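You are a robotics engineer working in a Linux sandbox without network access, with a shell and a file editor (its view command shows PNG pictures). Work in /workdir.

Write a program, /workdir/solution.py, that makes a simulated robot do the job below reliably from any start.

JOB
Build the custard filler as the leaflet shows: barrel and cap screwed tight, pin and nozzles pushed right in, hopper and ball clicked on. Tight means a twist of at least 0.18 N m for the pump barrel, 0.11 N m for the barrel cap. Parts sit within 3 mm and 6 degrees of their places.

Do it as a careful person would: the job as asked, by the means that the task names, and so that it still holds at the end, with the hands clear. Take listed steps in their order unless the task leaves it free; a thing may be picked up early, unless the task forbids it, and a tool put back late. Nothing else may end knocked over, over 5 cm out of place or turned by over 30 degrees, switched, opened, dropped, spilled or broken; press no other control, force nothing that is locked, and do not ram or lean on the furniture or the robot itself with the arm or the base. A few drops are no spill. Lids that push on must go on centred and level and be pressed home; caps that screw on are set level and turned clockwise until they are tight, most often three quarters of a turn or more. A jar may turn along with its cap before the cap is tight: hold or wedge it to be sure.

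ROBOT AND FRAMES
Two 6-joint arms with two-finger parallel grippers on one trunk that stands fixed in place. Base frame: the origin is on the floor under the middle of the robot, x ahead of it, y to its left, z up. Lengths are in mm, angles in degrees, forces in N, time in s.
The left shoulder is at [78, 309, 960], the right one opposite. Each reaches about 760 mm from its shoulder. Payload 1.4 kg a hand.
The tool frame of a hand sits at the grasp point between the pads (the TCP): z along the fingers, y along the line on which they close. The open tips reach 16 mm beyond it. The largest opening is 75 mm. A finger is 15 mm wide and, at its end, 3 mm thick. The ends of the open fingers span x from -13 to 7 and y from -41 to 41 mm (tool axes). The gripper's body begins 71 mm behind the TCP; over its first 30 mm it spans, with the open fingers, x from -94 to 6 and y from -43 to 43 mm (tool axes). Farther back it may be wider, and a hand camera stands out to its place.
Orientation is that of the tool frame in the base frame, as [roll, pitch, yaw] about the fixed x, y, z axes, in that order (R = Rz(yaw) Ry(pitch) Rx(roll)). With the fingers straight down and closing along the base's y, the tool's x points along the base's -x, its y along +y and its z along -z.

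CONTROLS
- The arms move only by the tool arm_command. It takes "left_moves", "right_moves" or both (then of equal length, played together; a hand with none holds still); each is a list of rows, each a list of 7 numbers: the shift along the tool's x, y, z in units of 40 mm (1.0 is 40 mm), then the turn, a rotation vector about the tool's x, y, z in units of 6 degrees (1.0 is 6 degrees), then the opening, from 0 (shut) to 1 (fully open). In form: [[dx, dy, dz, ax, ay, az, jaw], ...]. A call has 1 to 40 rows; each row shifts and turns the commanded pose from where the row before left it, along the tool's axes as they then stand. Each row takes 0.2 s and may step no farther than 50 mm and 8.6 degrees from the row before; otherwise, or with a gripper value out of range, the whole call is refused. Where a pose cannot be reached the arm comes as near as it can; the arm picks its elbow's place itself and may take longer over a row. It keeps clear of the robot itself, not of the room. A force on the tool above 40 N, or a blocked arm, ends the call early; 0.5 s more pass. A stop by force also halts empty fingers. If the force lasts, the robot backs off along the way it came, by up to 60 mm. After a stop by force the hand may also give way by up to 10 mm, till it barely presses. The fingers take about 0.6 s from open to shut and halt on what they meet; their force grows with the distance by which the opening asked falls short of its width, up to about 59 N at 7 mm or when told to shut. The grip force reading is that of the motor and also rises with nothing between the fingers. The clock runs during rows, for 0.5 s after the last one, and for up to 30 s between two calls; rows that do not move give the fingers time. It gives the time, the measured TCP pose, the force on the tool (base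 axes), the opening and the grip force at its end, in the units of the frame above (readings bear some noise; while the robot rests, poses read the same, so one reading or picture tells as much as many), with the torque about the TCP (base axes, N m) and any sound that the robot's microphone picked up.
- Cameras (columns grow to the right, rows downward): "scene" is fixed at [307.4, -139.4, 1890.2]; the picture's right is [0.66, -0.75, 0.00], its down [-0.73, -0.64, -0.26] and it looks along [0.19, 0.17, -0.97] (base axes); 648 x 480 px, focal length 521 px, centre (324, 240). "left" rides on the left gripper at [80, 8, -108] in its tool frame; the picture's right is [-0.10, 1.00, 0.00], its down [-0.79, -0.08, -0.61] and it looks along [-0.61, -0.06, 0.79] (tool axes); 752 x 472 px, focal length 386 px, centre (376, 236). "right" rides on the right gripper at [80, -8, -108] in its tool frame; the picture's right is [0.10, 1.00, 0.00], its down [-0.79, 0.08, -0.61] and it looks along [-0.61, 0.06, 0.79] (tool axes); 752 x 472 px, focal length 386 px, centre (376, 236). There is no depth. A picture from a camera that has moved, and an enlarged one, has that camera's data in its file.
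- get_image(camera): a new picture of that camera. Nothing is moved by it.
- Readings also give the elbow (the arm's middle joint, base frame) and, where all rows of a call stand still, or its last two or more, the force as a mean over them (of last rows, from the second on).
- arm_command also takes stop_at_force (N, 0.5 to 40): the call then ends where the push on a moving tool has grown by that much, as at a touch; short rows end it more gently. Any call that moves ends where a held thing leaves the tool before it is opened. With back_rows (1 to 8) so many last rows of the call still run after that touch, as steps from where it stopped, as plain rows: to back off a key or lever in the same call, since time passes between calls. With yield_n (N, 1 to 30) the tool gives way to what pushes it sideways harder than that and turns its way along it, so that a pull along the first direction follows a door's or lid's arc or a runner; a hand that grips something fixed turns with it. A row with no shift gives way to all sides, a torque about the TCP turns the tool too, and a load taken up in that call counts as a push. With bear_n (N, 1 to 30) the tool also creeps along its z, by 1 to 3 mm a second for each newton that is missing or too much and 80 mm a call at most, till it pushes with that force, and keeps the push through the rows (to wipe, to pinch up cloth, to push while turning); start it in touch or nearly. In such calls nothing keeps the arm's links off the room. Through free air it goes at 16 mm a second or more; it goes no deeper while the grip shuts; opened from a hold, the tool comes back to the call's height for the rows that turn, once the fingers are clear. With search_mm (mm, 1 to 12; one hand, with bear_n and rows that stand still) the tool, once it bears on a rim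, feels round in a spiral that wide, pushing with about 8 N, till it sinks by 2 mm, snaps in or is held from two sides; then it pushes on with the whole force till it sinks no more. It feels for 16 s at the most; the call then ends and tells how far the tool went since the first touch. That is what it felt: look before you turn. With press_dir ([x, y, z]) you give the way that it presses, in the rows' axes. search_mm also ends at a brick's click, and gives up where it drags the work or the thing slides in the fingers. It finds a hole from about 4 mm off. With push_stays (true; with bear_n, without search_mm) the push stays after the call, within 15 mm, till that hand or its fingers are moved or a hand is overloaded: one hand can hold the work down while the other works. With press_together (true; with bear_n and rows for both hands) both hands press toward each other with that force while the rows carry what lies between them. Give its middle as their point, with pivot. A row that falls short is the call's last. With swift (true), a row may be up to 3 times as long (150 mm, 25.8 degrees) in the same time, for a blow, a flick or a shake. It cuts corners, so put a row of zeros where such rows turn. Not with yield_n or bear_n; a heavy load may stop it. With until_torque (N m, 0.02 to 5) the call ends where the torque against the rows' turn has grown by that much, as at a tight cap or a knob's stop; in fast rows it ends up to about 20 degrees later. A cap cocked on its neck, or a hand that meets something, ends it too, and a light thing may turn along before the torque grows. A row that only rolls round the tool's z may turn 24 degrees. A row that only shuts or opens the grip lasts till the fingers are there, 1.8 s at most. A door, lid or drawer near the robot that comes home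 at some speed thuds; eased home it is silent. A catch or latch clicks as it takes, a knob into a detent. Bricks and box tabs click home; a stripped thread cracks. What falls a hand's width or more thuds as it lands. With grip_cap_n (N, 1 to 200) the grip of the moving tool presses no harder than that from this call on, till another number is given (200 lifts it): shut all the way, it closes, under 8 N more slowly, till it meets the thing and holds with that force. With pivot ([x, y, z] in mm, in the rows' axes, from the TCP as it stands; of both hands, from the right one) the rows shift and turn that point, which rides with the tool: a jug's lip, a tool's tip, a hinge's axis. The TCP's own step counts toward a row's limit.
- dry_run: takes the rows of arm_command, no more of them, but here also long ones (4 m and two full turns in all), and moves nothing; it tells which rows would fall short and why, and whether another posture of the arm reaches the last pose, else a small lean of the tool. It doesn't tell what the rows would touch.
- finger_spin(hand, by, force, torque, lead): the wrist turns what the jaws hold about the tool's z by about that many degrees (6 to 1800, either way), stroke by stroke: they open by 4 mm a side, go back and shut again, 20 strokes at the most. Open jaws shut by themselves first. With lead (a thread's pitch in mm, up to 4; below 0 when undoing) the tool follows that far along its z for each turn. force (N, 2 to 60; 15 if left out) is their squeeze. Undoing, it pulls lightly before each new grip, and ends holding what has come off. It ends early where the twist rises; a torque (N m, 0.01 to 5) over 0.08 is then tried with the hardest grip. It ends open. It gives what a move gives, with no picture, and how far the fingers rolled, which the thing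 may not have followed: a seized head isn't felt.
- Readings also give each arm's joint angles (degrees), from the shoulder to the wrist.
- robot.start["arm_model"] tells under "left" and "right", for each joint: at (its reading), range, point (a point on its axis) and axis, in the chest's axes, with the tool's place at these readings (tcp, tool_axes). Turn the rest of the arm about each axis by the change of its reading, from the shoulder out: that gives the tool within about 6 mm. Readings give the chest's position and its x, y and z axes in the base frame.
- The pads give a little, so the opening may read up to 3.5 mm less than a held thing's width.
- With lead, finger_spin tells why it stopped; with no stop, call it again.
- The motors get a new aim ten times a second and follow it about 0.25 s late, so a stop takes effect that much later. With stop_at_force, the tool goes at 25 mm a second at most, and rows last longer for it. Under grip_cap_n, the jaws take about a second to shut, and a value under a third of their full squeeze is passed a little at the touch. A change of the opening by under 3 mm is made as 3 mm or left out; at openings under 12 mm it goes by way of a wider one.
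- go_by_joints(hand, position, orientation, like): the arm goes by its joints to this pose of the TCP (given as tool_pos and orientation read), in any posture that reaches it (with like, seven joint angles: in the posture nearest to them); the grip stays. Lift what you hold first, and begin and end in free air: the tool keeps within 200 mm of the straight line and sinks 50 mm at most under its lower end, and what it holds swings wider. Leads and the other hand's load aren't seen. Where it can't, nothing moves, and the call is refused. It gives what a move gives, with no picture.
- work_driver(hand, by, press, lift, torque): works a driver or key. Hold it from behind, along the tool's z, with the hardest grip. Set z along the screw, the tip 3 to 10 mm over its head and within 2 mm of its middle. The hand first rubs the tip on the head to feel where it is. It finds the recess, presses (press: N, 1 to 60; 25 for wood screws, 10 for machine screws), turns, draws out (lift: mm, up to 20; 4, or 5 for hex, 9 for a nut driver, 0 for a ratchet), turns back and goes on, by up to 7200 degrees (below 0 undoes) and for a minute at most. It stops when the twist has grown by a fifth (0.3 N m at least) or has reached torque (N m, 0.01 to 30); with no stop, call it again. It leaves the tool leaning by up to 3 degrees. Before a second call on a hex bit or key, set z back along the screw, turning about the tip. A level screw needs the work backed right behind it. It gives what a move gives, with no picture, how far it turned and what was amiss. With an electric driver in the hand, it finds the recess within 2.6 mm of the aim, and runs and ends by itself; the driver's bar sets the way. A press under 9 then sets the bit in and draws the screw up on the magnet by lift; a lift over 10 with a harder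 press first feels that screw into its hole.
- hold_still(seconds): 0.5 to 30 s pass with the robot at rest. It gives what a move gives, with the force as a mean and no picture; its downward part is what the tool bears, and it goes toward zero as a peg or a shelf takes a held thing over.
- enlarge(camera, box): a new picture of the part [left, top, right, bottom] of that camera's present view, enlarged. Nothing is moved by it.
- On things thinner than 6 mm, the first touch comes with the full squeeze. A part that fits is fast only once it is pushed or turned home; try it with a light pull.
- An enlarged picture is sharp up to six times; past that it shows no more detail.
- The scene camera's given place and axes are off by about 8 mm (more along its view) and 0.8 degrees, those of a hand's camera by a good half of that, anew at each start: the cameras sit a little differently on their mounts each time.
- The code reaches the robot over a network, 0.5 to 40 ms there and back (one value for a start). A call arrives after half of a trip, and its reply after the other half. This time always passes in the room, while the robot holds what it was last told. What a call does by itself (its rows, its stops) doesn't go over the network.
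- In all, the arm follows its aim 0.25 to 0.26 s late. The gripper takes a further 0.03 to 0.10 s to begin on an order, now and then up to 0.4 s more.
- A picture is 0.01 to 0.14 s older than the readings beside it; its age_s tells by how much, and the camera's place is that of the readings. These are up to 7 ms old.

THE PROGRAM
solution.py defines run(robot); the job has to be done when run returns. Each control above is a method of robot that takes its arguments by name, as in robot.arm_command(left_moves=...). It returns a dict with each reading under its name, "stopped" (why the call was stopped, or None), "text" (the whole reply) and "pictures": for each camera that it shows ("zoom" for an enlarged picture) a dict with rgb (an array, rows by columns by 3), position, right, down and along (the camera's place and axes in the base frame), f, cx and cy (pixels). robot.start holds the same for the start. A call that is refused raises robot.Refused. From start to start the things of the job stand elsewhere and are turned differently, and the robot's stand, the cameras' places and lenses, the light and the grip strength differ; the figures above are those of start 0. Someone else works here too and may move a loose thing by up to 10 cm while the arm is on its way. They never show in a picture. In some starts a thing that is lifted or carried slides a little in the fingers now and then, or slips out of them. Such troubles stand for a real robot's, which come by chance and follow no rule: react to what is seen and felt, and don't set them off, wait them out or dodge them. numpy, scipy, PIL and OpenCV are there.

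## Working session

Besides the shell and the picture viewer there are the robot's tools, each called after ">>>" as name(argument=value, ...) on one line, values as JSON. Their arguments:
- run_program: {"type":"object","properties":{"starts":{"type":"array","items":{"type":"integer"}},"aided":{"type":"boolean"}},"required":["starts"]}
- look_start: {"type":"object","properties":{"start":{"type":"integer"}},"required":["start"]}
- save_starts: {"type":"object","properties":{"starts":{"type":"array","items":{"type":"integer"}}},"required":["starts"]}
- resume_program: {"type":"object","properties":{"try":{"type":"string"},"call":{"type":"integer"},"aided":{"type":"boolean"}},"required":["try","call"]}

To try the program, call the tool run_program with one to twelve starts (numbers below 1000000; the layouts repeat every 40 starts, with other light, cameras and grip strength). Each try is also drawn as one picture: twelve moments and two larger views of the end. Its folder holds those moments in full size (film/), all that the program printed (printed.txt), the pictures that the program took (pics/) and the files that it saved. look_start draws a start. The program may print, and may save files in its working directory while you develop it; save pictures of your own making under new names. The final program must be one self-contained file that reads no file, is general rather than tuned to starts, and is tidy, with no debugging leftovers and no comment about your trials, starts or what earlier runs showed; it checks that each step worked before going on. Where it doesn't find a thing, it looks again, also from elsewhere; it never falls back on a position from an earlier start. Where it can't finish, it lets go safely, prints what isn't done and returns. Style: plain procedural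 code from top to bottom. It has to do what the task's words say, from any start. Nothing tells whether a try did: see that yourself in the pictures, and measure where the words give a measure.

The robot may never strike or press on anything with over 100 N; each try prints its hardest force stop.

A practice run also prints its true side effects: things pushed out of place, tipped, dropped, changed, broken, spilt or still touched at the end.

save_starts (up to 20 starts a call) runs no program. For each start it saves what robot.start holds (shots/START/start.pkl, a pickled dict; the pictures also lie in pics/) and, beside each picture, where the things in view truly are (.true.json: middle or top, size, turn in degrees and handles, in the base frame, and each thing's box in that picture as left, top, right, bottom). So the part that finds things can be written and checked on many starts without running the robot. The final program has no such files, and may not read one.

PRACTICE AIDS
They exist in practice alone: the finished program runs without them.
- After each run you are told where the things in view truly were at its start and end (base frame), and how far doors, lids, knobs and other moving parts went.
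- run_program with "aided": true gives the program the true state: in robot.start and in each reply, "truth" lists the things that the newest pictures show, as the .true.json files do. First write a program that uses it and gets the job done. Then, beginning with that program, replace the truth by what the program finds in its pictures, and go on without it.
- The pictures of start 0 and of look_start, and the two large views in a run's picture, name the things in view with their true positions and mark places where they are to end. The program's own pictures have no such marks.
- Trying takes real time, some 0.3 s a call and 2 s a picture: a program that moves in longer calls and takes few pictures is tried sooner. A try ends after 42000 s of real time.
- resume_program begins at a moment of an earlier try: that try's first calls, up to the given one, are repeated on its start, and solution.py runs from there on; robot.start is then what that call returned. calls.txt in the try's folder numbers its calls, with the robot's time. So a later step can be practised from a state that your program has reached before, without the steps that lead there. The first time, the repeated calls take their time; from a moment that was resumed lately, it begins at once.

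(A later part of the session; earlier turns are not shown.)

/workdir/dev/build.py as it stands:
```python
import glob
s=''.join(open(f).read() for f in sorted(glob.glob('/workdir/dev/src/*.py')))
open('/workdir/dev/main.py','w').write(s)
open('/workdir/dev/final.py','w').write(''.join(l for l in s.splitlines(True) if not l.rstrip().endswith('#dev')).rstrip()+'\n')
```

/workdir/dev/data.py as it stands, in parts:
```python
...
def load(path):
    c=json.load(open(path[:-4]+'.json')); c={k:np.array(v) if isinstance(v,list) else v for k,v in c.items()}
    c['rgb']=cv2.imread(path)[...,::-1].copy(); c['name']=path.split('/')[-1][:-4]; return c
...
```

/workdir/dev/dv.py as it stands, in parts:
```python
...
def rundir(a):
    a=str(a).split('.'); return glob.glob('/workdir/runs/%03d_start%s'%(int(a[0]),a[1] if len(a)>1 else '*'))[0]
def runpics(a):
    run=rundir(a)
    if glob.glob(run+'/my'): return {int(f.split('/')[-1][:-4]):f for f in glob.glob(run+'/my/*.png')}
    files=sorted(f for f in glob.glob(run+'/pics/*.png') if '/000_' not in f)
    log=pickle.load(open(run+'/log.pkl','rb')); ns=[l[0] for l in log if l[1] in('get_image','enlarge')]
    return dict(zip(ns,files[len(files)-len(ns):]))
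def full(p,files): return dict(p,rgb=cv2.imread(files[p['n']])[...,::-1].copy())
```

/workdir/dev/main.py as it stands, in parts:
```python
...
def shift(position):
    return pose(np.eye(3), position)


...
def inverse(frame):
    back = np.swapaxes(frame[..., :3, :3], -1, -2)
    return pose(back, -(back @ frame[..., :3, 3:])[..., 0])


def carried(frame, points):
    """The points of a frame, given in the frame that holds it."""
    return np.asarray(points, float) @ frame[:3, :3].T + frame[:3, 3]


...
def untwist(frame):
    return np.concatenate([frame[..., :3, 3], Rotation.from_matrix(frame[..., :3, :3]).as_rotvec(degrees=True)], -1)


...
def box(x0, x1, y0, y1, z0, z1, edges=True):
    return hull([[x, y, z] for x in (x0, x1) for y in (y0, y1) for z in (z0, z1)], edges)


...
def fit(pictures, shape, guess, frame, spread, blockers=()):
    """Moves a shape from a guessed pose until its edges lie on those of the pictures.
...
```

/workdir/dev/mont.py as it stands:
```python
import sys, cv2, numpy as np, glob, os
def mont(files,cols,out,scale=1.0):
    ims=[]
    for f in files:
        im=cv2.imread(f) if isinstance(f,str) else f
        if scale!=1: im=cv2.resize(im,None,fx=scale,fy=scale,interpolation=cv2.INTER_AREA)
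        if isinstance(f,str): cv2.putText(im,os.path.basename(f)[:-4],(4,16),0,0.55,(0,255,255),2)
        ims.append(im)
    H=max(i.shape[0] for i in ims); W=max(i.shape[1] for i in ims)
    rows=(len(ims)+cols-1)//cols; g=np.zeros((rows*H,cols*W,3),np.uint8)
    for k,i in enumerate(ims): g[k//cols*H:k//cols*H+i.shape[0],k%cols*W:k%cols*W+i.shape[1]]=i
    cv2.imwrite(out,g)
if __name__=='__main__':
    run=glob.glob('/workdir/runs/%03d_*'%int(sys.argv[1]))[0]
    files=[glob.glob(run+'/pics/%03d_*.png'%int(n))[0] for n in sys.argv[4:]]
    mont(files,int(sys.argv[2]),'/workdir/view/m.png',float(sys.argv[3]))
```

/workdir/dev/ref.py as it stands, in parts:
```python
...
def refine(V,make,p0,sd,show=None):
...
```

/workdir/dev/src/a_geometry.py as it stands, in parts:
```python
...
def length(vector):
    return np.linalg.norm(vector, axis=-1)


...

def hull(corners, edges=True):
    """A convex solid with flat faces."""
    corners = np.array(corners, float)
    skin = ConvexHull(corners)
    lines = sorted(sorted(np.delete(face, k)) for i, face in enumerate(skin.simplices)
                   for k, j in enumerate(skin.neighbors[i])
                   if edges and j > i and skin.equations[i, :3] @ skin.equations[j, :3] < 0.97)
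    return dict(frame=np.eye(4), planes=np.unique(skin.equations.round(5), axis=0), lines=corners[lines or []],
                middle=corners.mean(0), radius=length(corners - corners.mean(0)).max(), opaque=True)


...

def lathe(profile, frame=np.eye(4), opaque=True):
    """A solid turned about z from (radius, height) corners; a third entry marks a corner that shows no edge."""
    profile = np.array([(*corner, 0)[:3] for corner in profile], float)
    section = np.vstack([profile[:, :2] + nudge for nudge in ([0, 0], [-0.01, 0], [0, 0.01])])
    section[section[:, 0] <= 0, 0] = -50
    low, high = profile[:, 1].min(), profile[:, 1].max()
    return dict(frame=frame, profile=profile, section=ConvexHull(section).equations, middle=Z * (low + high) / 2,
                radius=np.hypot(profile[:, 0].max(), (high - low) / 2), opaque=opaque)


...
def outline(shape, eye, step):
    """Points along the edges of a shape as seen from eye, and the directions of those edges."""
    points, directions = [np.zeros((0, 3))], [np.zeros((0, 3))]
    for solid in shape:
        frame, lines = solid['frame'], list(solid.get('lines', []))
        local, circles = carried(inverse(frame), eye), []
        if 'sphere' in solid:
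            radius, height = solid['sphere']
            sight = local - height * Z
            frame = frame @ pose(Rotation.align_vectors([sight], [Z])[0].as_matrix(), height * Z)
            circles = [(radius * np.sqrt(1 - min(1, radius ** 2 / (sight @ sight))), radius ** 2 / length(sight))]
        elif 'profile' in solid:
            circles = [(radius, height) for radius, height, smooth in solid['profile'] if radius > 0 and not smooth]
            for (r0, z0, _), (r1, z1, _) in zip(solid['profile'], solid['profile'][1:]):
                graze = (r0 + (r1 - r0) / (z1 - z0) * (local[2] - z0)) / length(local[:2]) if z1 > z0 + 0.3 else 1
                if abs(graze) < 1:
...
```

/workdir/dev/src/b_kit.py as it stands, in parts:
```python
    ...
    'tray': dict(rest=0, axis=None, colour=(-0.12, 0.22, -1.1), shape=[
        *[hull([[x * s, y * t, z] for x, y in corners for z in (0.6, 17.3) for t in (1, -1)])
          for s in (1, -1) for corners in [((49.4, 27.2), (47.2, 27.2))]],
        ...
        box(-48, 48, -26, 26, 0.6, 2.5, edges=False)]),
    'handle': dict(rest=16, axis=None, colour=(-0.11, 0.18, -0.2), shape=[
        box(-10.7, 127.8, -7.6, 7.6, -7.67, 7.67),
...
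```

```bash
cd /workdir/dev; cat ref.py show.py lg.sh tr.py dv.py; ls ../runs/039*/my | tr '\n' ' '; ls ../start0/pics ../view
```

```text
"""refine model parameters on logged fits"""
from dv import *
import sys
from main import *
def views(runs,name,zoom=True,limit=8):
    out={}
    for r in runs:
        f=runpics(r)
        for pics,nm,shape,guess,frame,spread,bl,at,q in pickle.load(open(rundir(r)+'/fits.pkl','rb')):
            if nm==name and q>0.35 and (pics[-1]['f']>500 or not zoom) and pics[-1]['n'] in f: out[r,pics[-1]['n']]=[pics,at,bl,f]
    v=list(out.values()); return [([full(p,f) for p in pics],at,bl) for pics,at,bl,f in v[::max(1,len(v)//limit)]]
def refine(V,make,p0,sd,show=None):
    p=np.array(p0,float); sd=np.array(sd,float)*np.ones(len(p)); X=np.zeros((len(V),6)); n=len(p); ps=np.array([4,4,4,1.5,1.5,1.5])
    for sig in (3,3,2,2,1.5,1,1,1):
        N=n+6*len(V); H=np.diag(np.r_[1/sd**2,np.tile(1/ps**2,len(V))]); g=-H@np.r_[p-p0,X.ravel()]; Q=[]
        for i,pic,at,bl in [(i,pic,at,bl) for i,(pics,at,bl) in enumerate(V) for pic in pics]:
            T=at@twist(X[i]); P,u,nn=visible_edges(pic,placed(make(*p),T),list(bl),4)
            d,w=match(pic,u,nn,sig); J=np.zeros((len(P),N)); Q.append(w.mean())
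            for k in range(6):
                J[:,n+6*i+k]=((project(pic,carried(T@twist(0.01*np.eye(6)[k])@inverse(T),P))-u)*nn).sum(1)/0.01
            from scipy.spatial import cKDTree
            eye=pic['pose'][:3,3]; sh0=placed(make(*p),T); step=4*max(length(carried(sh0[0]['frame'],sh0[0]['middle'])-eye),80)/pic['f']
            for k in range(n):
                P2=outline(placed(make(*(p+0.02*np.eye(n)[k])),T),eye,step)[0]
                j=cKDTree(P2).query(P)[1]; J[:,k]=(((project(pic,P2[j])-u)*nn).sum(1)/0.02).clip(-12,12)
            H+=0.4*J.T@(J*w[:,None]); g+=0.4*J.T@(w*d)
        x=np.linalg.solve(H,g); p+=x[:n]; X+=x[n:].reshape(-1,6)
    print(p.round(2),'sd',np.sqrt(np.diag(np.linalg.inv(H)))[:n].round(2),'q',np.round(Q,2))
    return [draw(pic[-1],[(make(*p),at@twist(X[i]))],bl)[::-1,::-1] for i,(pic,at,bl) in enumerate(V)]
"""show.py RUN COLS SCALE n1 n2 ... : pictures with the fits drawn"""
from dv import *
import sys,glob,pickle,os
run=rundir(sys.argv[1])
F=pickle.load(open(run+'/fits.pkl','rb')); ims=[]
files=sorted(f for f in glob.glob(run+'/pics/*.png') if '/000_' not in f)
log=pickle.load(open(run+'/log.pkl','rb')); ns=[l[0] for l in log if l[1] in('get_image','enlarge')]
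files={n:run+'/my/%d.png'%n for n in ns}
for a in sys.argv[4:]:
    n=int(a.rstrip('r')); im=cv2.imread(files[n]); last={}
    for pics,name,shape,guess,frame,spread,bl,at,q in F:
        for p in pics:
            if p['n']==n and name!='other': last[name,tuple((at[:3,3]/25).round())]=(dict(p,rgb=im[...,::-1].copy()),shape,at,bl)
    if not a.endswith('r'):
        for p,shape,at,bl in last.values(): im=draw(p,[(shape,at)],bl,im)
    if im.shape[1]==752: im=im[::-1,::-1].copy()
    cv2.putText(im,str(n),(4,20),0,0.7,(0,255,255),2); ims.append(im)
mont(ims,int(sys.argv[2]),'/workdir/view/m.png',float(sys.argv[3]))
#!/bin/bash
# lg.sh RUN [grep -v pattern]
cat /workdir/runs/$(printf %03d ${1%.*})_start$( [[ $1 == *.* ]] && echo ${1#*.} || echo '*')/dev.txt | grep -v "${2:-    glide}" | sed 's/ r[0-9]*\]/]/; s/  */ /g; s/\[ /[/g; s/ \]/]/g'
"""tr.py RUN name... : changes of the truth along a run (body frame)"""
from dv import *
from main import *
import sys
L=pickle.load(open(rundir(sys.argv[1])+'/log.pkl','rb')); last={}; B=None
for n,name,k,r in L:
    T=r.get('truth') or []
    for x in T:
        if x['name']=='filler body': B=shift(x['centre'])@turn(Z,x['yaw'])@shift([-2.5,45,-103]); 
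    for w in sys.argv[2:]:
        v=[(x['centre'] if B is None or w=='body' else carried(inverse(B),x['centre']).round().tolist(),x['yaw'],x['tilt']) for x in T if w in x['name']]
        if v and v!=last.get(w): print(n,w,v); last[w]=v
"""dev helpers on top of main"""
import cv2, numpy as np, main as m
from mont import mont
np.set_printoptions(precision=2,suppress=True,linewidth=200)
def draw(pic,items,blockers=(),im=None):
    im=np.ascontiguousarray(pic['rgb'][...,::-1]).copy() if im is None else im
    for shape,T in items:
        P,u,n=m.visible_edges(pic,m.placed(shape,T),list(blockers),5)
        if not len(P): continue
        d,w=m.match(pic,u,n,1.0)
        for p,ww in zip(u,w): cv2.circle(im,(int(p[0]*16),int(p[1]*16)),14,(0,255,0) if ww>0.5 else (0,0,255),-1,cv2.LINE_AA,4)
    return im
import glob, pickle
def rundir(a):
    a=str(a).split('.'); return glob.glob('/workdir/runs/%03d_start%s'%(int(a[0]),a[1] if len(a)>1 else '*'))[0]
def runpics(a):
    run=rundir(a)
    if glob.glob(run+'/my'): return {int(f.split('/')[-1][:-4]):f for f in glob.glob(run+'/my/*.png')}
    files=sorted(f for f in glob.glob(run+'/pics/*.png') if '/000_' not in f)
    log=pickle.load(open(run+'/log.pkl','rb')); ns=[l[0] for l in log if l[1] in('get_image','enlarge')]
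    return dict(zip(ns,files[len(files)-len(ns):]))
def full(p,files): return dict(p,rgb=cv2.imread(files[p['n']])[...,::-1].copy())
1004.png 1005.png 1010.png 1011.png 1022.png 1023.png 1028.png 1029.png 1033.png 1034.png 1038.png 1039.png 1043.png 1044.png 1051.png 1052.png 1057.png 1058.png 1065.png 1066.png 1071.png 1072.png 1076.png 1077.png 1081.png 1082.png 1088.png 1089.png 1094.png 1095.png 1099.png 1100.png 1105.png 1106.png 1110.png 1111.png 1117.png 1118.png 1123.png 1124.png 1128.png 1129.png 1135.png 1136.png 1141.png 1142.png 1146.png 1147.png 1153.png 1154.png 925.png 926.png 929.png 930.png 933.png 934.png 937.png 938.png 942.png 943.png 949.png 953.png 958.png 961.png 962.png 967.png 968.png 972.png 973.png 977.png 978.png 985.png 986.png 991.png 992.png 996.png 997.png ../start0/pics:
000_left.json
000_left.png
000_right.json
000_right.png
000_scene.json
000_scene.png

../view:
leaf.png
m.png
m0.png
m1.png
```

View /workdir/start0/pics/000_scene.png

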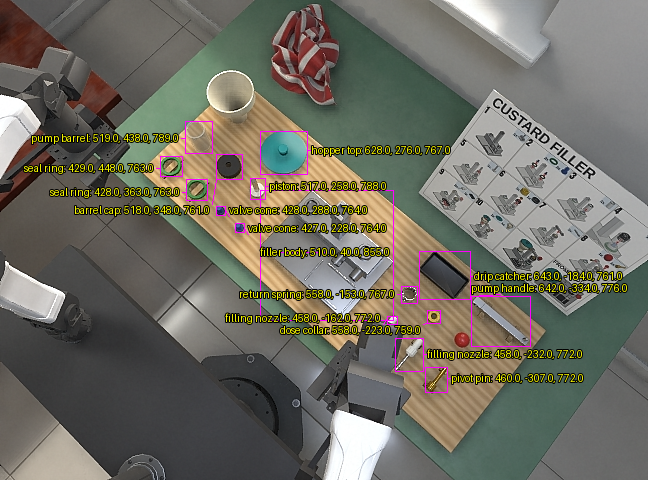

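```bash
cd /workdir/dev; python3 show.py 39 2 1.0 953r 958r 967r 968r
```

```text
(no output)
```

View /workdir/view/m.png

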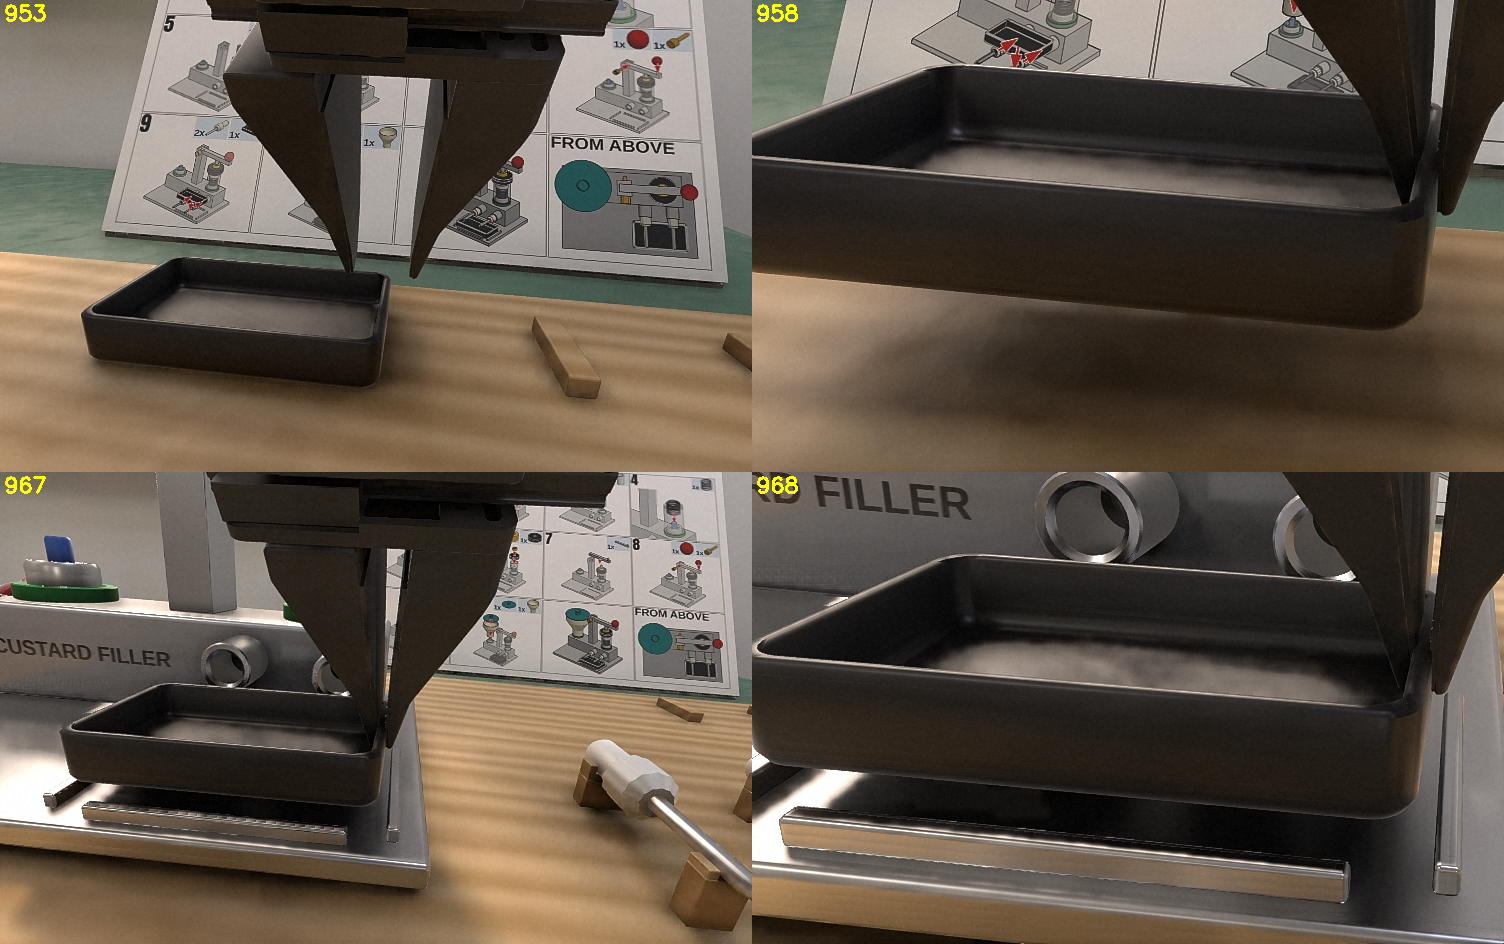

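```bash
cd /workdir/dev; cat > t4.py <<'E'
from ref import *
def rim(x,y,z,r):
    a=np.radians(np.arange(0,91,30)); q=np.c_[x-r+r*np.cos(a),y-r+r*np.sin(a),z+0*a]
    p=np.vstack([q,q[::-1]*[-1,1,1],q*[-1,-1,1],q[::-1]*[1,-1,1]])
    return np.stack([p,np.roll(p,1,0)],1)
def make(ax,ay,zt,ix,iy,zi,bx,by,zb,r):
    walls=[box(-47,47,y-1.1,y+1.1,0.6,17.3,False) for y in (26.3,-26.3)]+[box(x-1.1,x+1.1,-25,25,0.6,17.3,False) for x in (48.3,-48.3)]
    return [dict(box(-48,48,-26,26,0.6,2.5),lines=np.vstack([rim(ax,ay,zt,r),rim(ix,iy,zi,r-2.5),rim(bx,by,zb,r)]))]+walls
F=runpics(39); V=[]
for pics,nm,shape,guess,frame,spread,bl,at,q in pickle.load(open(rundir(39)+'/fits.pkl','rb')):
    if nm=='tray': print(pics[-1]['n'],round(q,2),end='; ')
    if nm=='tray' and pics[-1]['n'] in (949,953,958,962,968,973,986,1005): V.append((pics[-1]['n'],[full(p,F) for p in pics],at,bl))
V=list({v[0]:v[1:] for v in V}.values())
ims=refine(V,make,[49.5,27.5,17.6,47.3,25.3,17.6,49.5,27.5,0.4,5],[.4,.4,.3,.7,.7,.3,.7,.7,.3,1])
mont(ims,2,'/workdir/view/m.png',1.0)
E
python3 t4.py
```

```text
949 0.59; 953 0.59; 958 0.63; 962 0.62; 968 0.62; 973 0.54; 978 0.61; 986 0.59; 992 0.54; 997 0.54; 1005 0.6; 1011 0.58; 1023 0.58; 1029 0.59; 1034 0.63; 1039 0.66; 1044 0.63; 1052 0.67; 1058 0.64; 1066 0.64; 1072 0.63; 1077 0.64; 1082 0.65; 1089 0.66; 1095 0.64; 1100 0.66; 1106 0.63; 1111 0.63; 1118 0.66; 1124 0.63; 1129 0.64; 1136 0.65; 1142 0.65; 1147 0.62; 1154 0.66; [49.88 26.3  17.52 47.79 26.37 17.56 49.97 26.58  0.51  6.31] sd [0.24 0.15 0.19 0.23 0.15 0.19 0.24 0.49 0.25 0.22] q [0.77 0.77 0.78 0.78 0.77 0.73 0.74 0.75]
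```

View /workdir/view/m.png

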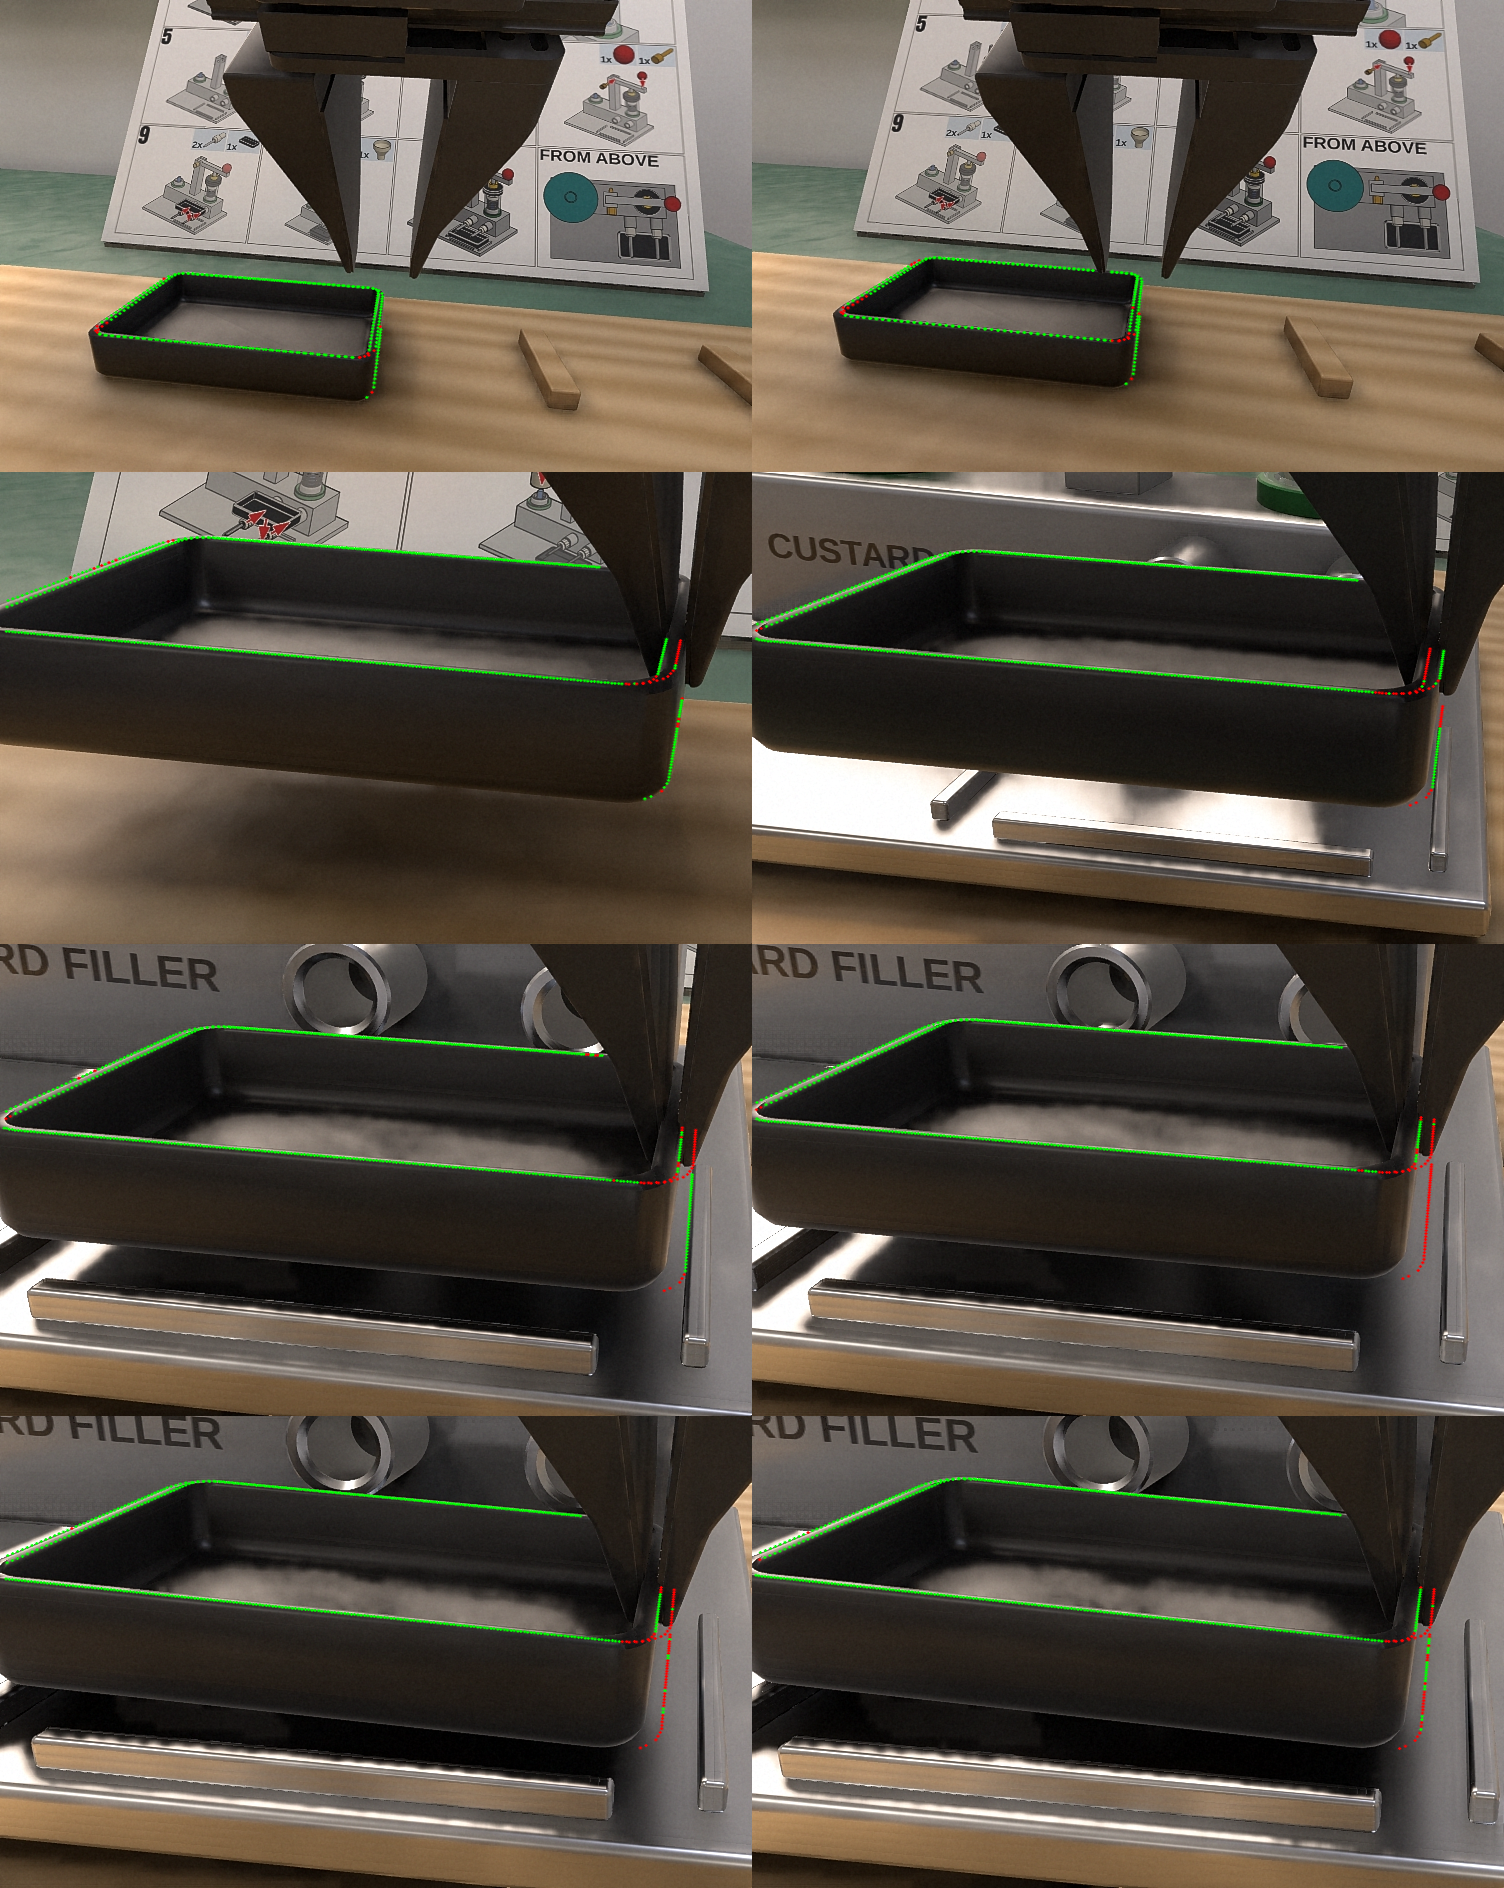

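```bash
cd /workdir/dev; python3 - <<'E'
import re
p='src/a_geometry.py'; s=open(p).read()
old=s[s.index('def hull('):s.index('def lathe(')]
new='''def hull(corners, sharp=True):
    """A convex solid with flat faces. One that is not sharp shows only the edges that lie on its silhouette."""
    corners = np.array(corners, float)
    skin = ConvexHull(corners)
    joins = sorted((*sorted(np.delete(face, k)), i, j) for i, face in enumerate(skin.simplices)
                   for k, j in enumerate(skin.neighbors[i])
                   if j > i and skin.equations[i, :3] @ skin.equations[j, :3] < (0.97 if sharp else 0.9999))
    edges, faces = corners[np.array(joins)[:, :2]], skin.equations[np.array(joins)[:, 2:]]
    return dict(frame=np.eye(4), planes=np.unique(skin.equations.round(5), axis=0), middle=corners.mean(0), opaque=True,
                radius=length(corners - corners.mean(0)).max(), **(dict(lines=edges) if sharp else dict(folds=(edges, faces))))


def box(x0, x1, y0, y1, z0, z1):
    return hull([[x, y, z] for x in (x0, x1) for y in (y0, y1) for z in (z0, z1)])


def rounded(x, y, z, radius):
    """Points round a level rectangle from -x to x and from -y to y, with rounded corners."""
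    angles = np.radians([0, 30, 60, 90])
    corner = np.c_[x - radius * (1 - np.cos(angles)), y - radius * (1 - np.sin(angles)), z + 0 * angles]
    return np.vstack([corner, corner[::-1] * [-1, 1, 1], corner * [-1, -1, 1], corner[::-1] * [1, -1, 1]])


'''
s=s.replace(old,new)
s=s.replace('''        if 'sphere' in solid:
''','''        if 'folds' in solid:
            edges, faces = solid['folds']
            lines.extend(edges[np.prod(faces @ [*local, 1], 1) < 0])
        elif 'sphere' in solid:
''')
open(p,'w').write(s)
p='src/b_kit.py'; s=open(p).read()
old=s[s.index("        *[hull([[x * s"):s.index("    'handle'")]
s=s.replace(old,'''        dict(hull(np.vstack([rounded(50 - k, 28 - k, z, 5 - k) for k, z in ((1, 0), (0, 1), (0, 17), (1, 18))]), False),
             lines=rounded(47.8, 25.8, 18, 3).reshape(-1, 2, 3))]),
''')
open(p,'w').write(s)
E
python3 build.py; cat > t4.py <<'E'
from ref import *
def make(ax,ay,bx,by,r,c,cb,ix,iy):
    q=rounded(ix,iy,18,3)
    return [dict(hull(np.vstack([rounded(bx-cb,by-cb,0,r-cb),rounded(bx,by,cb,r),rounded(ax,ay,18-c,r),rounded(ax-c,ay-c,18,r-c)]),False),lines=np.stack([q[3::4],np.roll(q,-1,0)[3::4]],1))]
F=runpics(39); V=[]
for pics,nm,shape,guess,frame,spread,bl,at,q in pickle.load(open(rundir(39)+'/fits.pkl','rb')):
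    if nm=='tray' and pics[-1]['n'] in (949,953,958,962,968,973,986,1005): V.append((pics[-1]['n'],[full(p,F) for p in pics],at,bl))
V=list({v[0]:v[1:] for v in V}.values())
ims=refine(V,make,[50,28,50,28,5,1,1,47.8,25.8],[.15,.15,.7,.7,1,.4,.4,.5,.5])
mont(ims[:6],2,'/workdir/view/m.png',0.9)
E
python3 t4.py
```

```text
[50.11 28.2  49.74 25.91  5.87  2.43  1.72 47.62 26.  ] sd [0.12 0.1  0.13 0.19 0.03 0.06 0.17 0.12 0.09] q [0.8  0.8  0.82 0.79 0.77 0.75 0.75 0.76]
```

View /workdir/view/m.png

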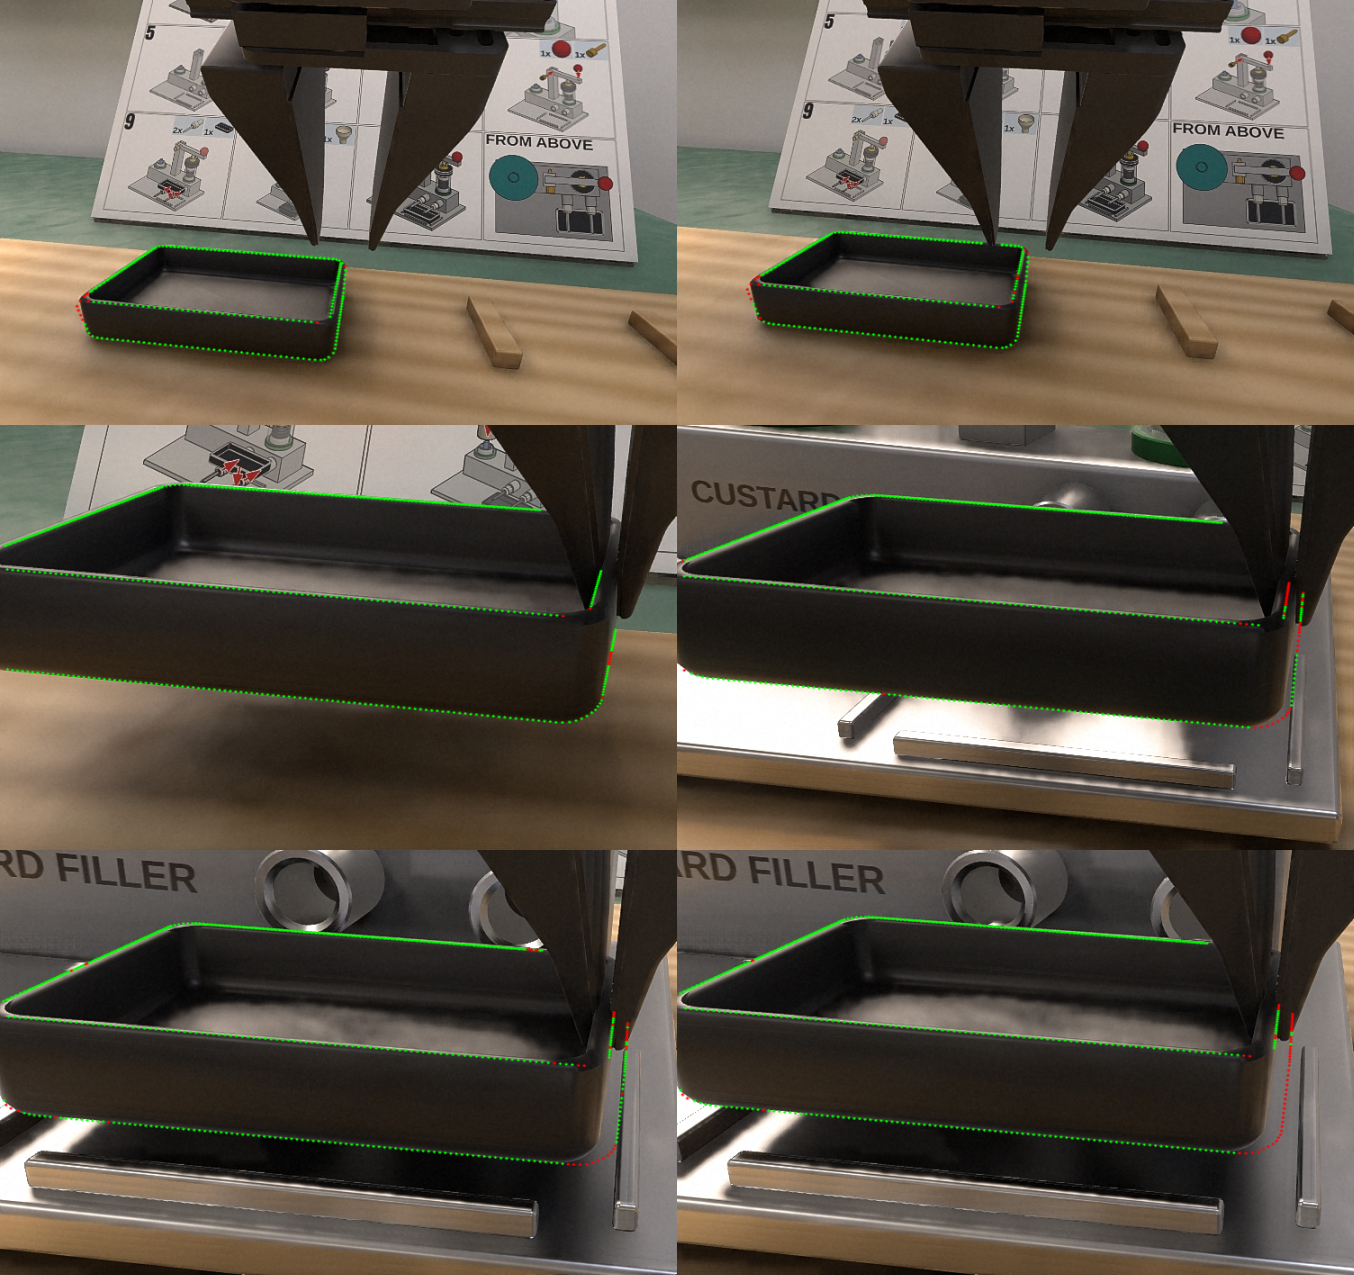

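```bash
cd /workdir/dev; cat > t4.py <<'E'
from ref import *
def make(ax,ay,bx,by,r,c,cb,ix,iy):
    q=rounded(ix,iy,18,3)
    return [dict(hull(np.vstack([rounded(bx-cb,by-cb,0,r-cb),rounded(bx,by,cb,r),rounded(ax,ay,18-c,r),rounded(ax-c,ay-c,18,r-c)]),False),lines=np.stack([q[3::4],np.roll(q,-1,0)[3::4]],1))]
F=runpics(39); V=[]; p0=[50,28,50,28,5,1,1,47.8,25.8]
FT=pickle.load(open(rundir(39)+'/fits.pkl','rb'))
P={p['n']:p for f in FT for p in f[0]}
for pics,nm,shape,guess,frame,spread,bl,at,q in FT:
    if nm=='tray' and pics[-1]['n'] in (949,953,958,962,968,973,986,1005,1034,1066): 
        n=pics[-1]['n']; ps=[full(P[k],F) for k in (n-1,n) if k in P]
        V.append((n,ps,at,bl))
V=list({v[0]:v[1:] for v in V}.values()); W=[]
for ps,at,bl in V:
    a,q=max([fit(ps,make(*p0),at,at,s,bl) for s in ([1,1,1,1,1,1],[3,3,3,2,2,2],[5,5,5,3,3,3])],key=lambda r:r[1]); print(ps[-1]['n'],round(q,2),untwist(inverse(at)@a).round(1)); W.append((ps,a,bl))
ims=refine(W,make,p0,[.1,.1,.7,.7,1,.4,.4,.5,.5])
mont(ims[1:7],2,'/workdir/view/m.png',0.9)
E
python3 t4.py
```

```text
949 0.67 [-1.   0.1 -0.8 -0.3 -0.2  0.1]
953 0.71 [-0.8 -1.8 -0.  -0.1 -1.1 -1.3]
958 0.7 [-4.5  4.7 -2.2  0.5 -0.9 -1.7]
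962 0.73 [-5.6  5.6 -2.8  0.5 -0.7 -1.5]
968 0.72 [-4.3  6.4 -3.3  1.2  0.2 -0.1]
973 0.71 [-8.   8.5 -4.3  2.  -0.6 -1.3]
986 0.72 [-3.7  6.5 -3.4  1.3  0.5  0.6]
1005 0.72 [-8.   8.8 -4.4  2.1 -0.7 -1.3]
1034 0.71 [-1.1  2.5 -1.6 -0.2 -0.1 -0.7]
1066 0.71 [-0.8  3.2 -1.9  0.   0.3  0.1]
[49.79 28.33 50.2  28.56  5.83  2.06  2.4  47.7  26.45] sd [0.09 0.07 0.1  0.13 0.1  0.07 0.11 0.1  0.05] q [0.81 0.8  0.77 0.76 0.77 0.81 0.82 0.74 0.73 0.81 0.83 0.73 0.74 0.8  0.81 0.8  0.83]
```

View /workdir/view/m.png

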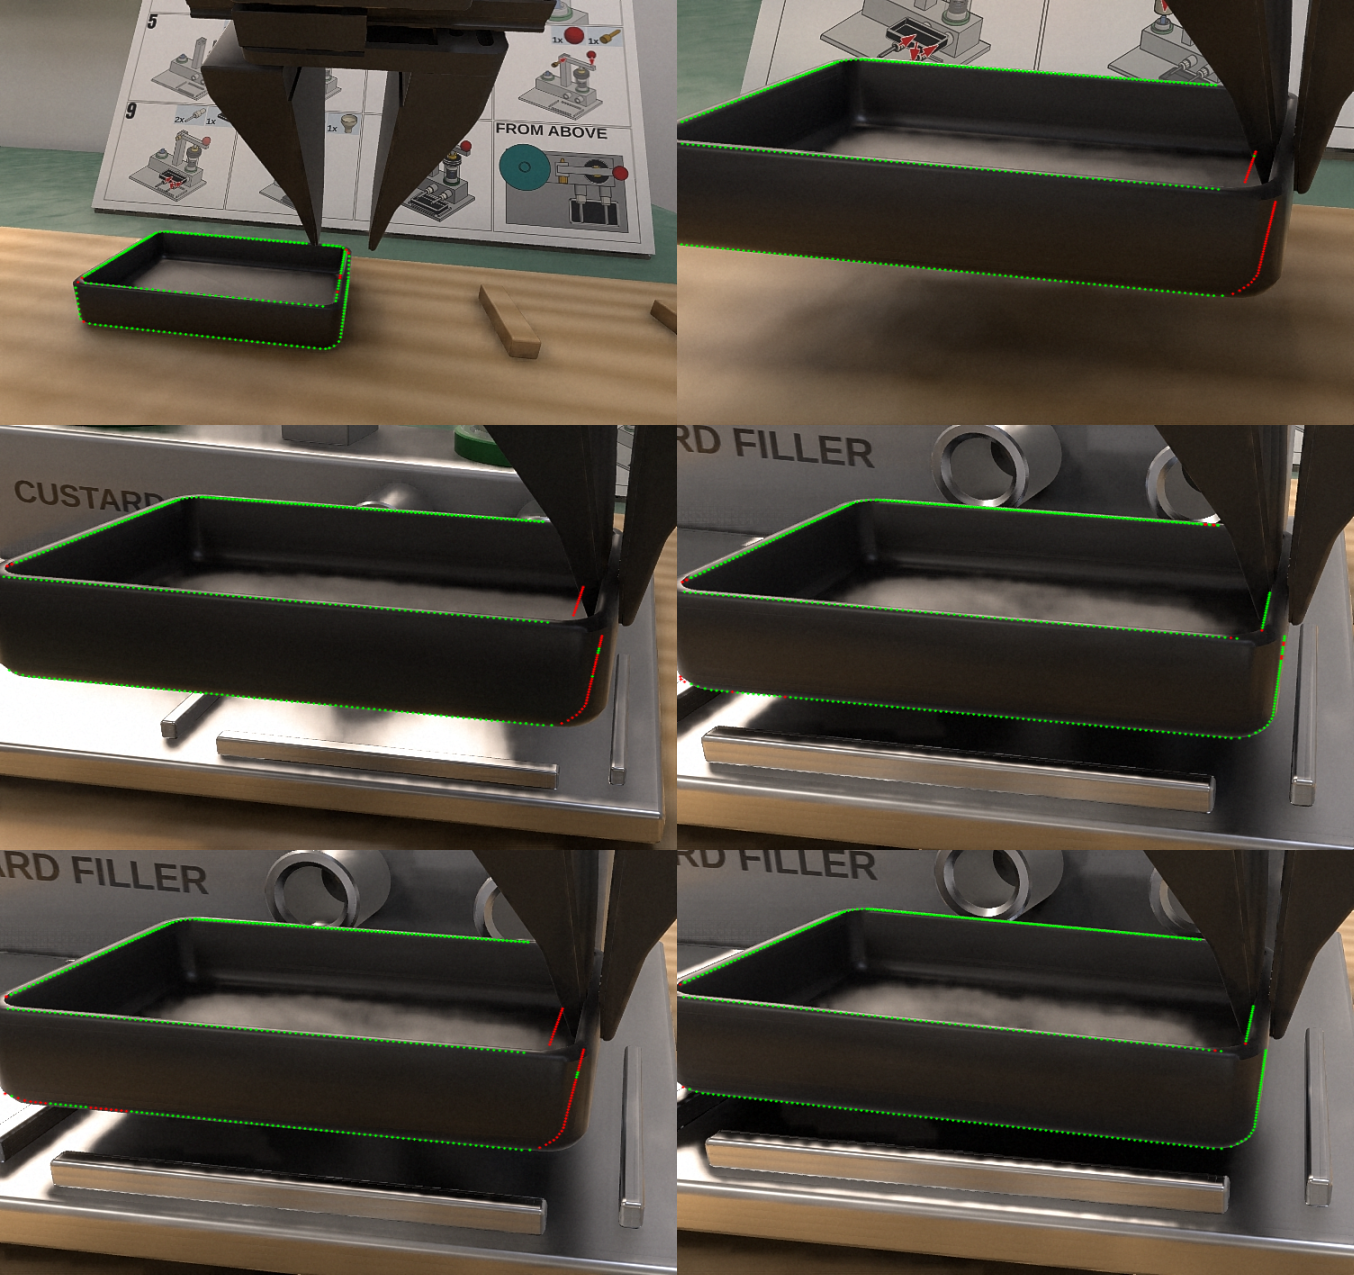

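```bash
cd /workdir/dev; sed -i 's/def refine(V,make,p0,sd,show=None):/def refine(V,make,p0,sd,ps=[4,4,4,1.5,1.5,1.5]):/; s/; ps=np.array(\[4,4,4,1.5,1.5,1.5\])/; ps=np.array(ps)/' ref.py; cat > t4.py <<'E'
from ref import *
def make(ax,ay,r,c,cb,ix,iy):
    q=rounded(ix,iy,18,3)
    return [dict(hull(np.vstack([rounded(ax-cb,ay-cb,0,r-cb),rounded(ax,ay,cb,r),rounded(ax,ay,18-c,r),rounded(ax-c,ay-c,18,r-c)]),False),lines=np.stack([q[3::4],np.roll(q,-1,0)[3::4]],1))]
F=runpics(39); V=[]; p0=[50,28,5.8,1.5,1.5,47.6,26]
FT=pickle.load(open(rundir(39)+'/fits.pkl','rb'))
P={p['n']:p for f in FT for p in f[0]}
for pics,nm,shape,guess,frame,spread,bl,at,q in FT:
    if nm=='tray' and pics[-1]['n'] in (949,953,958,962,968,973,986,1005,1034,1066): 
        n=pics[-1]['n']; ps=[full(P[k],F) for k in (n-1,n) if k in P]
        V.append((n,ps,at,bl))
V=list({v[0]:v[1:] for v in V}.values()); W=[]
for ps,at,bl in V:
    tool=ps[0]['hand'][0]['frame']; pinch=tool@shift([-2,0,10])
    if ps[-1]['n']>955:
        sg=np.sign(carried(inverse(at),pinch[:3,3])[0]); off=carried(inverse(tool)@at,[48.7*sg,0,10])[1]; at=shift(-off*tool[:3,1])@at
        a,q=max([fit(ps,make(*p0),at,pinch,s,bl) for s in ([1,.1,1,1,1,1],[4,.1,4,2,4,2],[7,.1,7,3,6,3])],key=lambda r:r[1])
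        print(ps[-1]['n'],round(off,1),round(q,2),untwist(inverse(at)@a).round(1),untwist(inverse(tool)@a).round(1)); W.append((ps,a,bl))
    else: a,q=fit(ps,make(*p0),at,at,[1,1,1,1,1,1],bl); W.append((ps,a,bl))
ims=refine(W,make,p0,[.05,.05,1,.4,.4,.5,.5],[.3,4,4,1.5,1.5,1.5])
mont(ims[1:7],2,'/workdir/view/m.png',0.9)
E
python3 t4.py
```

```text
958 0.2 0.7 [-0.5  0.8 -0.6 -0.5 -0.3 -0.9] [  10.4   49.4   20.9  106.5 -107.9  -32.5]
962 -1.1 0.76 [-0.5  1.7 -1.2 -0.6 -0.4 -1.2] [  10.6   49.4   20.7  107.  -107.7  -33.1]
968 -3.2 0.76 [-0.4  4.7 -2.7  0.9 -0.2 -1.1] [  11.3   49.2   22.2  109.  -108.8  -31.8]
973 -3.2 0.76 [-0.5  5.  -2.9  1.  -0.  -0.6] [  11.3   49.3   22.4  109.  -108.8  -31.7]
986 -3.1 0.77 [-0.3  4.7 -2.5  1.1 -0.3 -0.7] [  11.1   49.3   20.6  109.  -108.1  -30.8]
1005 -3.1 0.78 [-0.2  4.5 -2.5  0.8 -0.3 -0.6] [  11.2   49.3   20.2  108.7 -107.8  -30.9]
1034 -0.1 0.74 [-0.4  0.9 -0.9 -0.5 -0.4 -1.4] [  11.3   49.2   22.2  108.8 -108.6  -32. ]
1066 -0.3 0.77 [-0.3  1.5 -1.1 -0.2 -0.3 -1.1] [  10.8   49.4   19.8  108.7 -107.3  -30. ]
[49.97 28.16  5.68  2.23  2.44 47.59 26.38] sd [0.04 0.03 0.03 0.04 0.05 0.05 0.02] q [0.82 0.81 0.83 0.82 0.83 0.81 0.81 0.81 0.82 0.81 0.83 0.81 0.84 0.81 0.81 0.8  0.83]
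```

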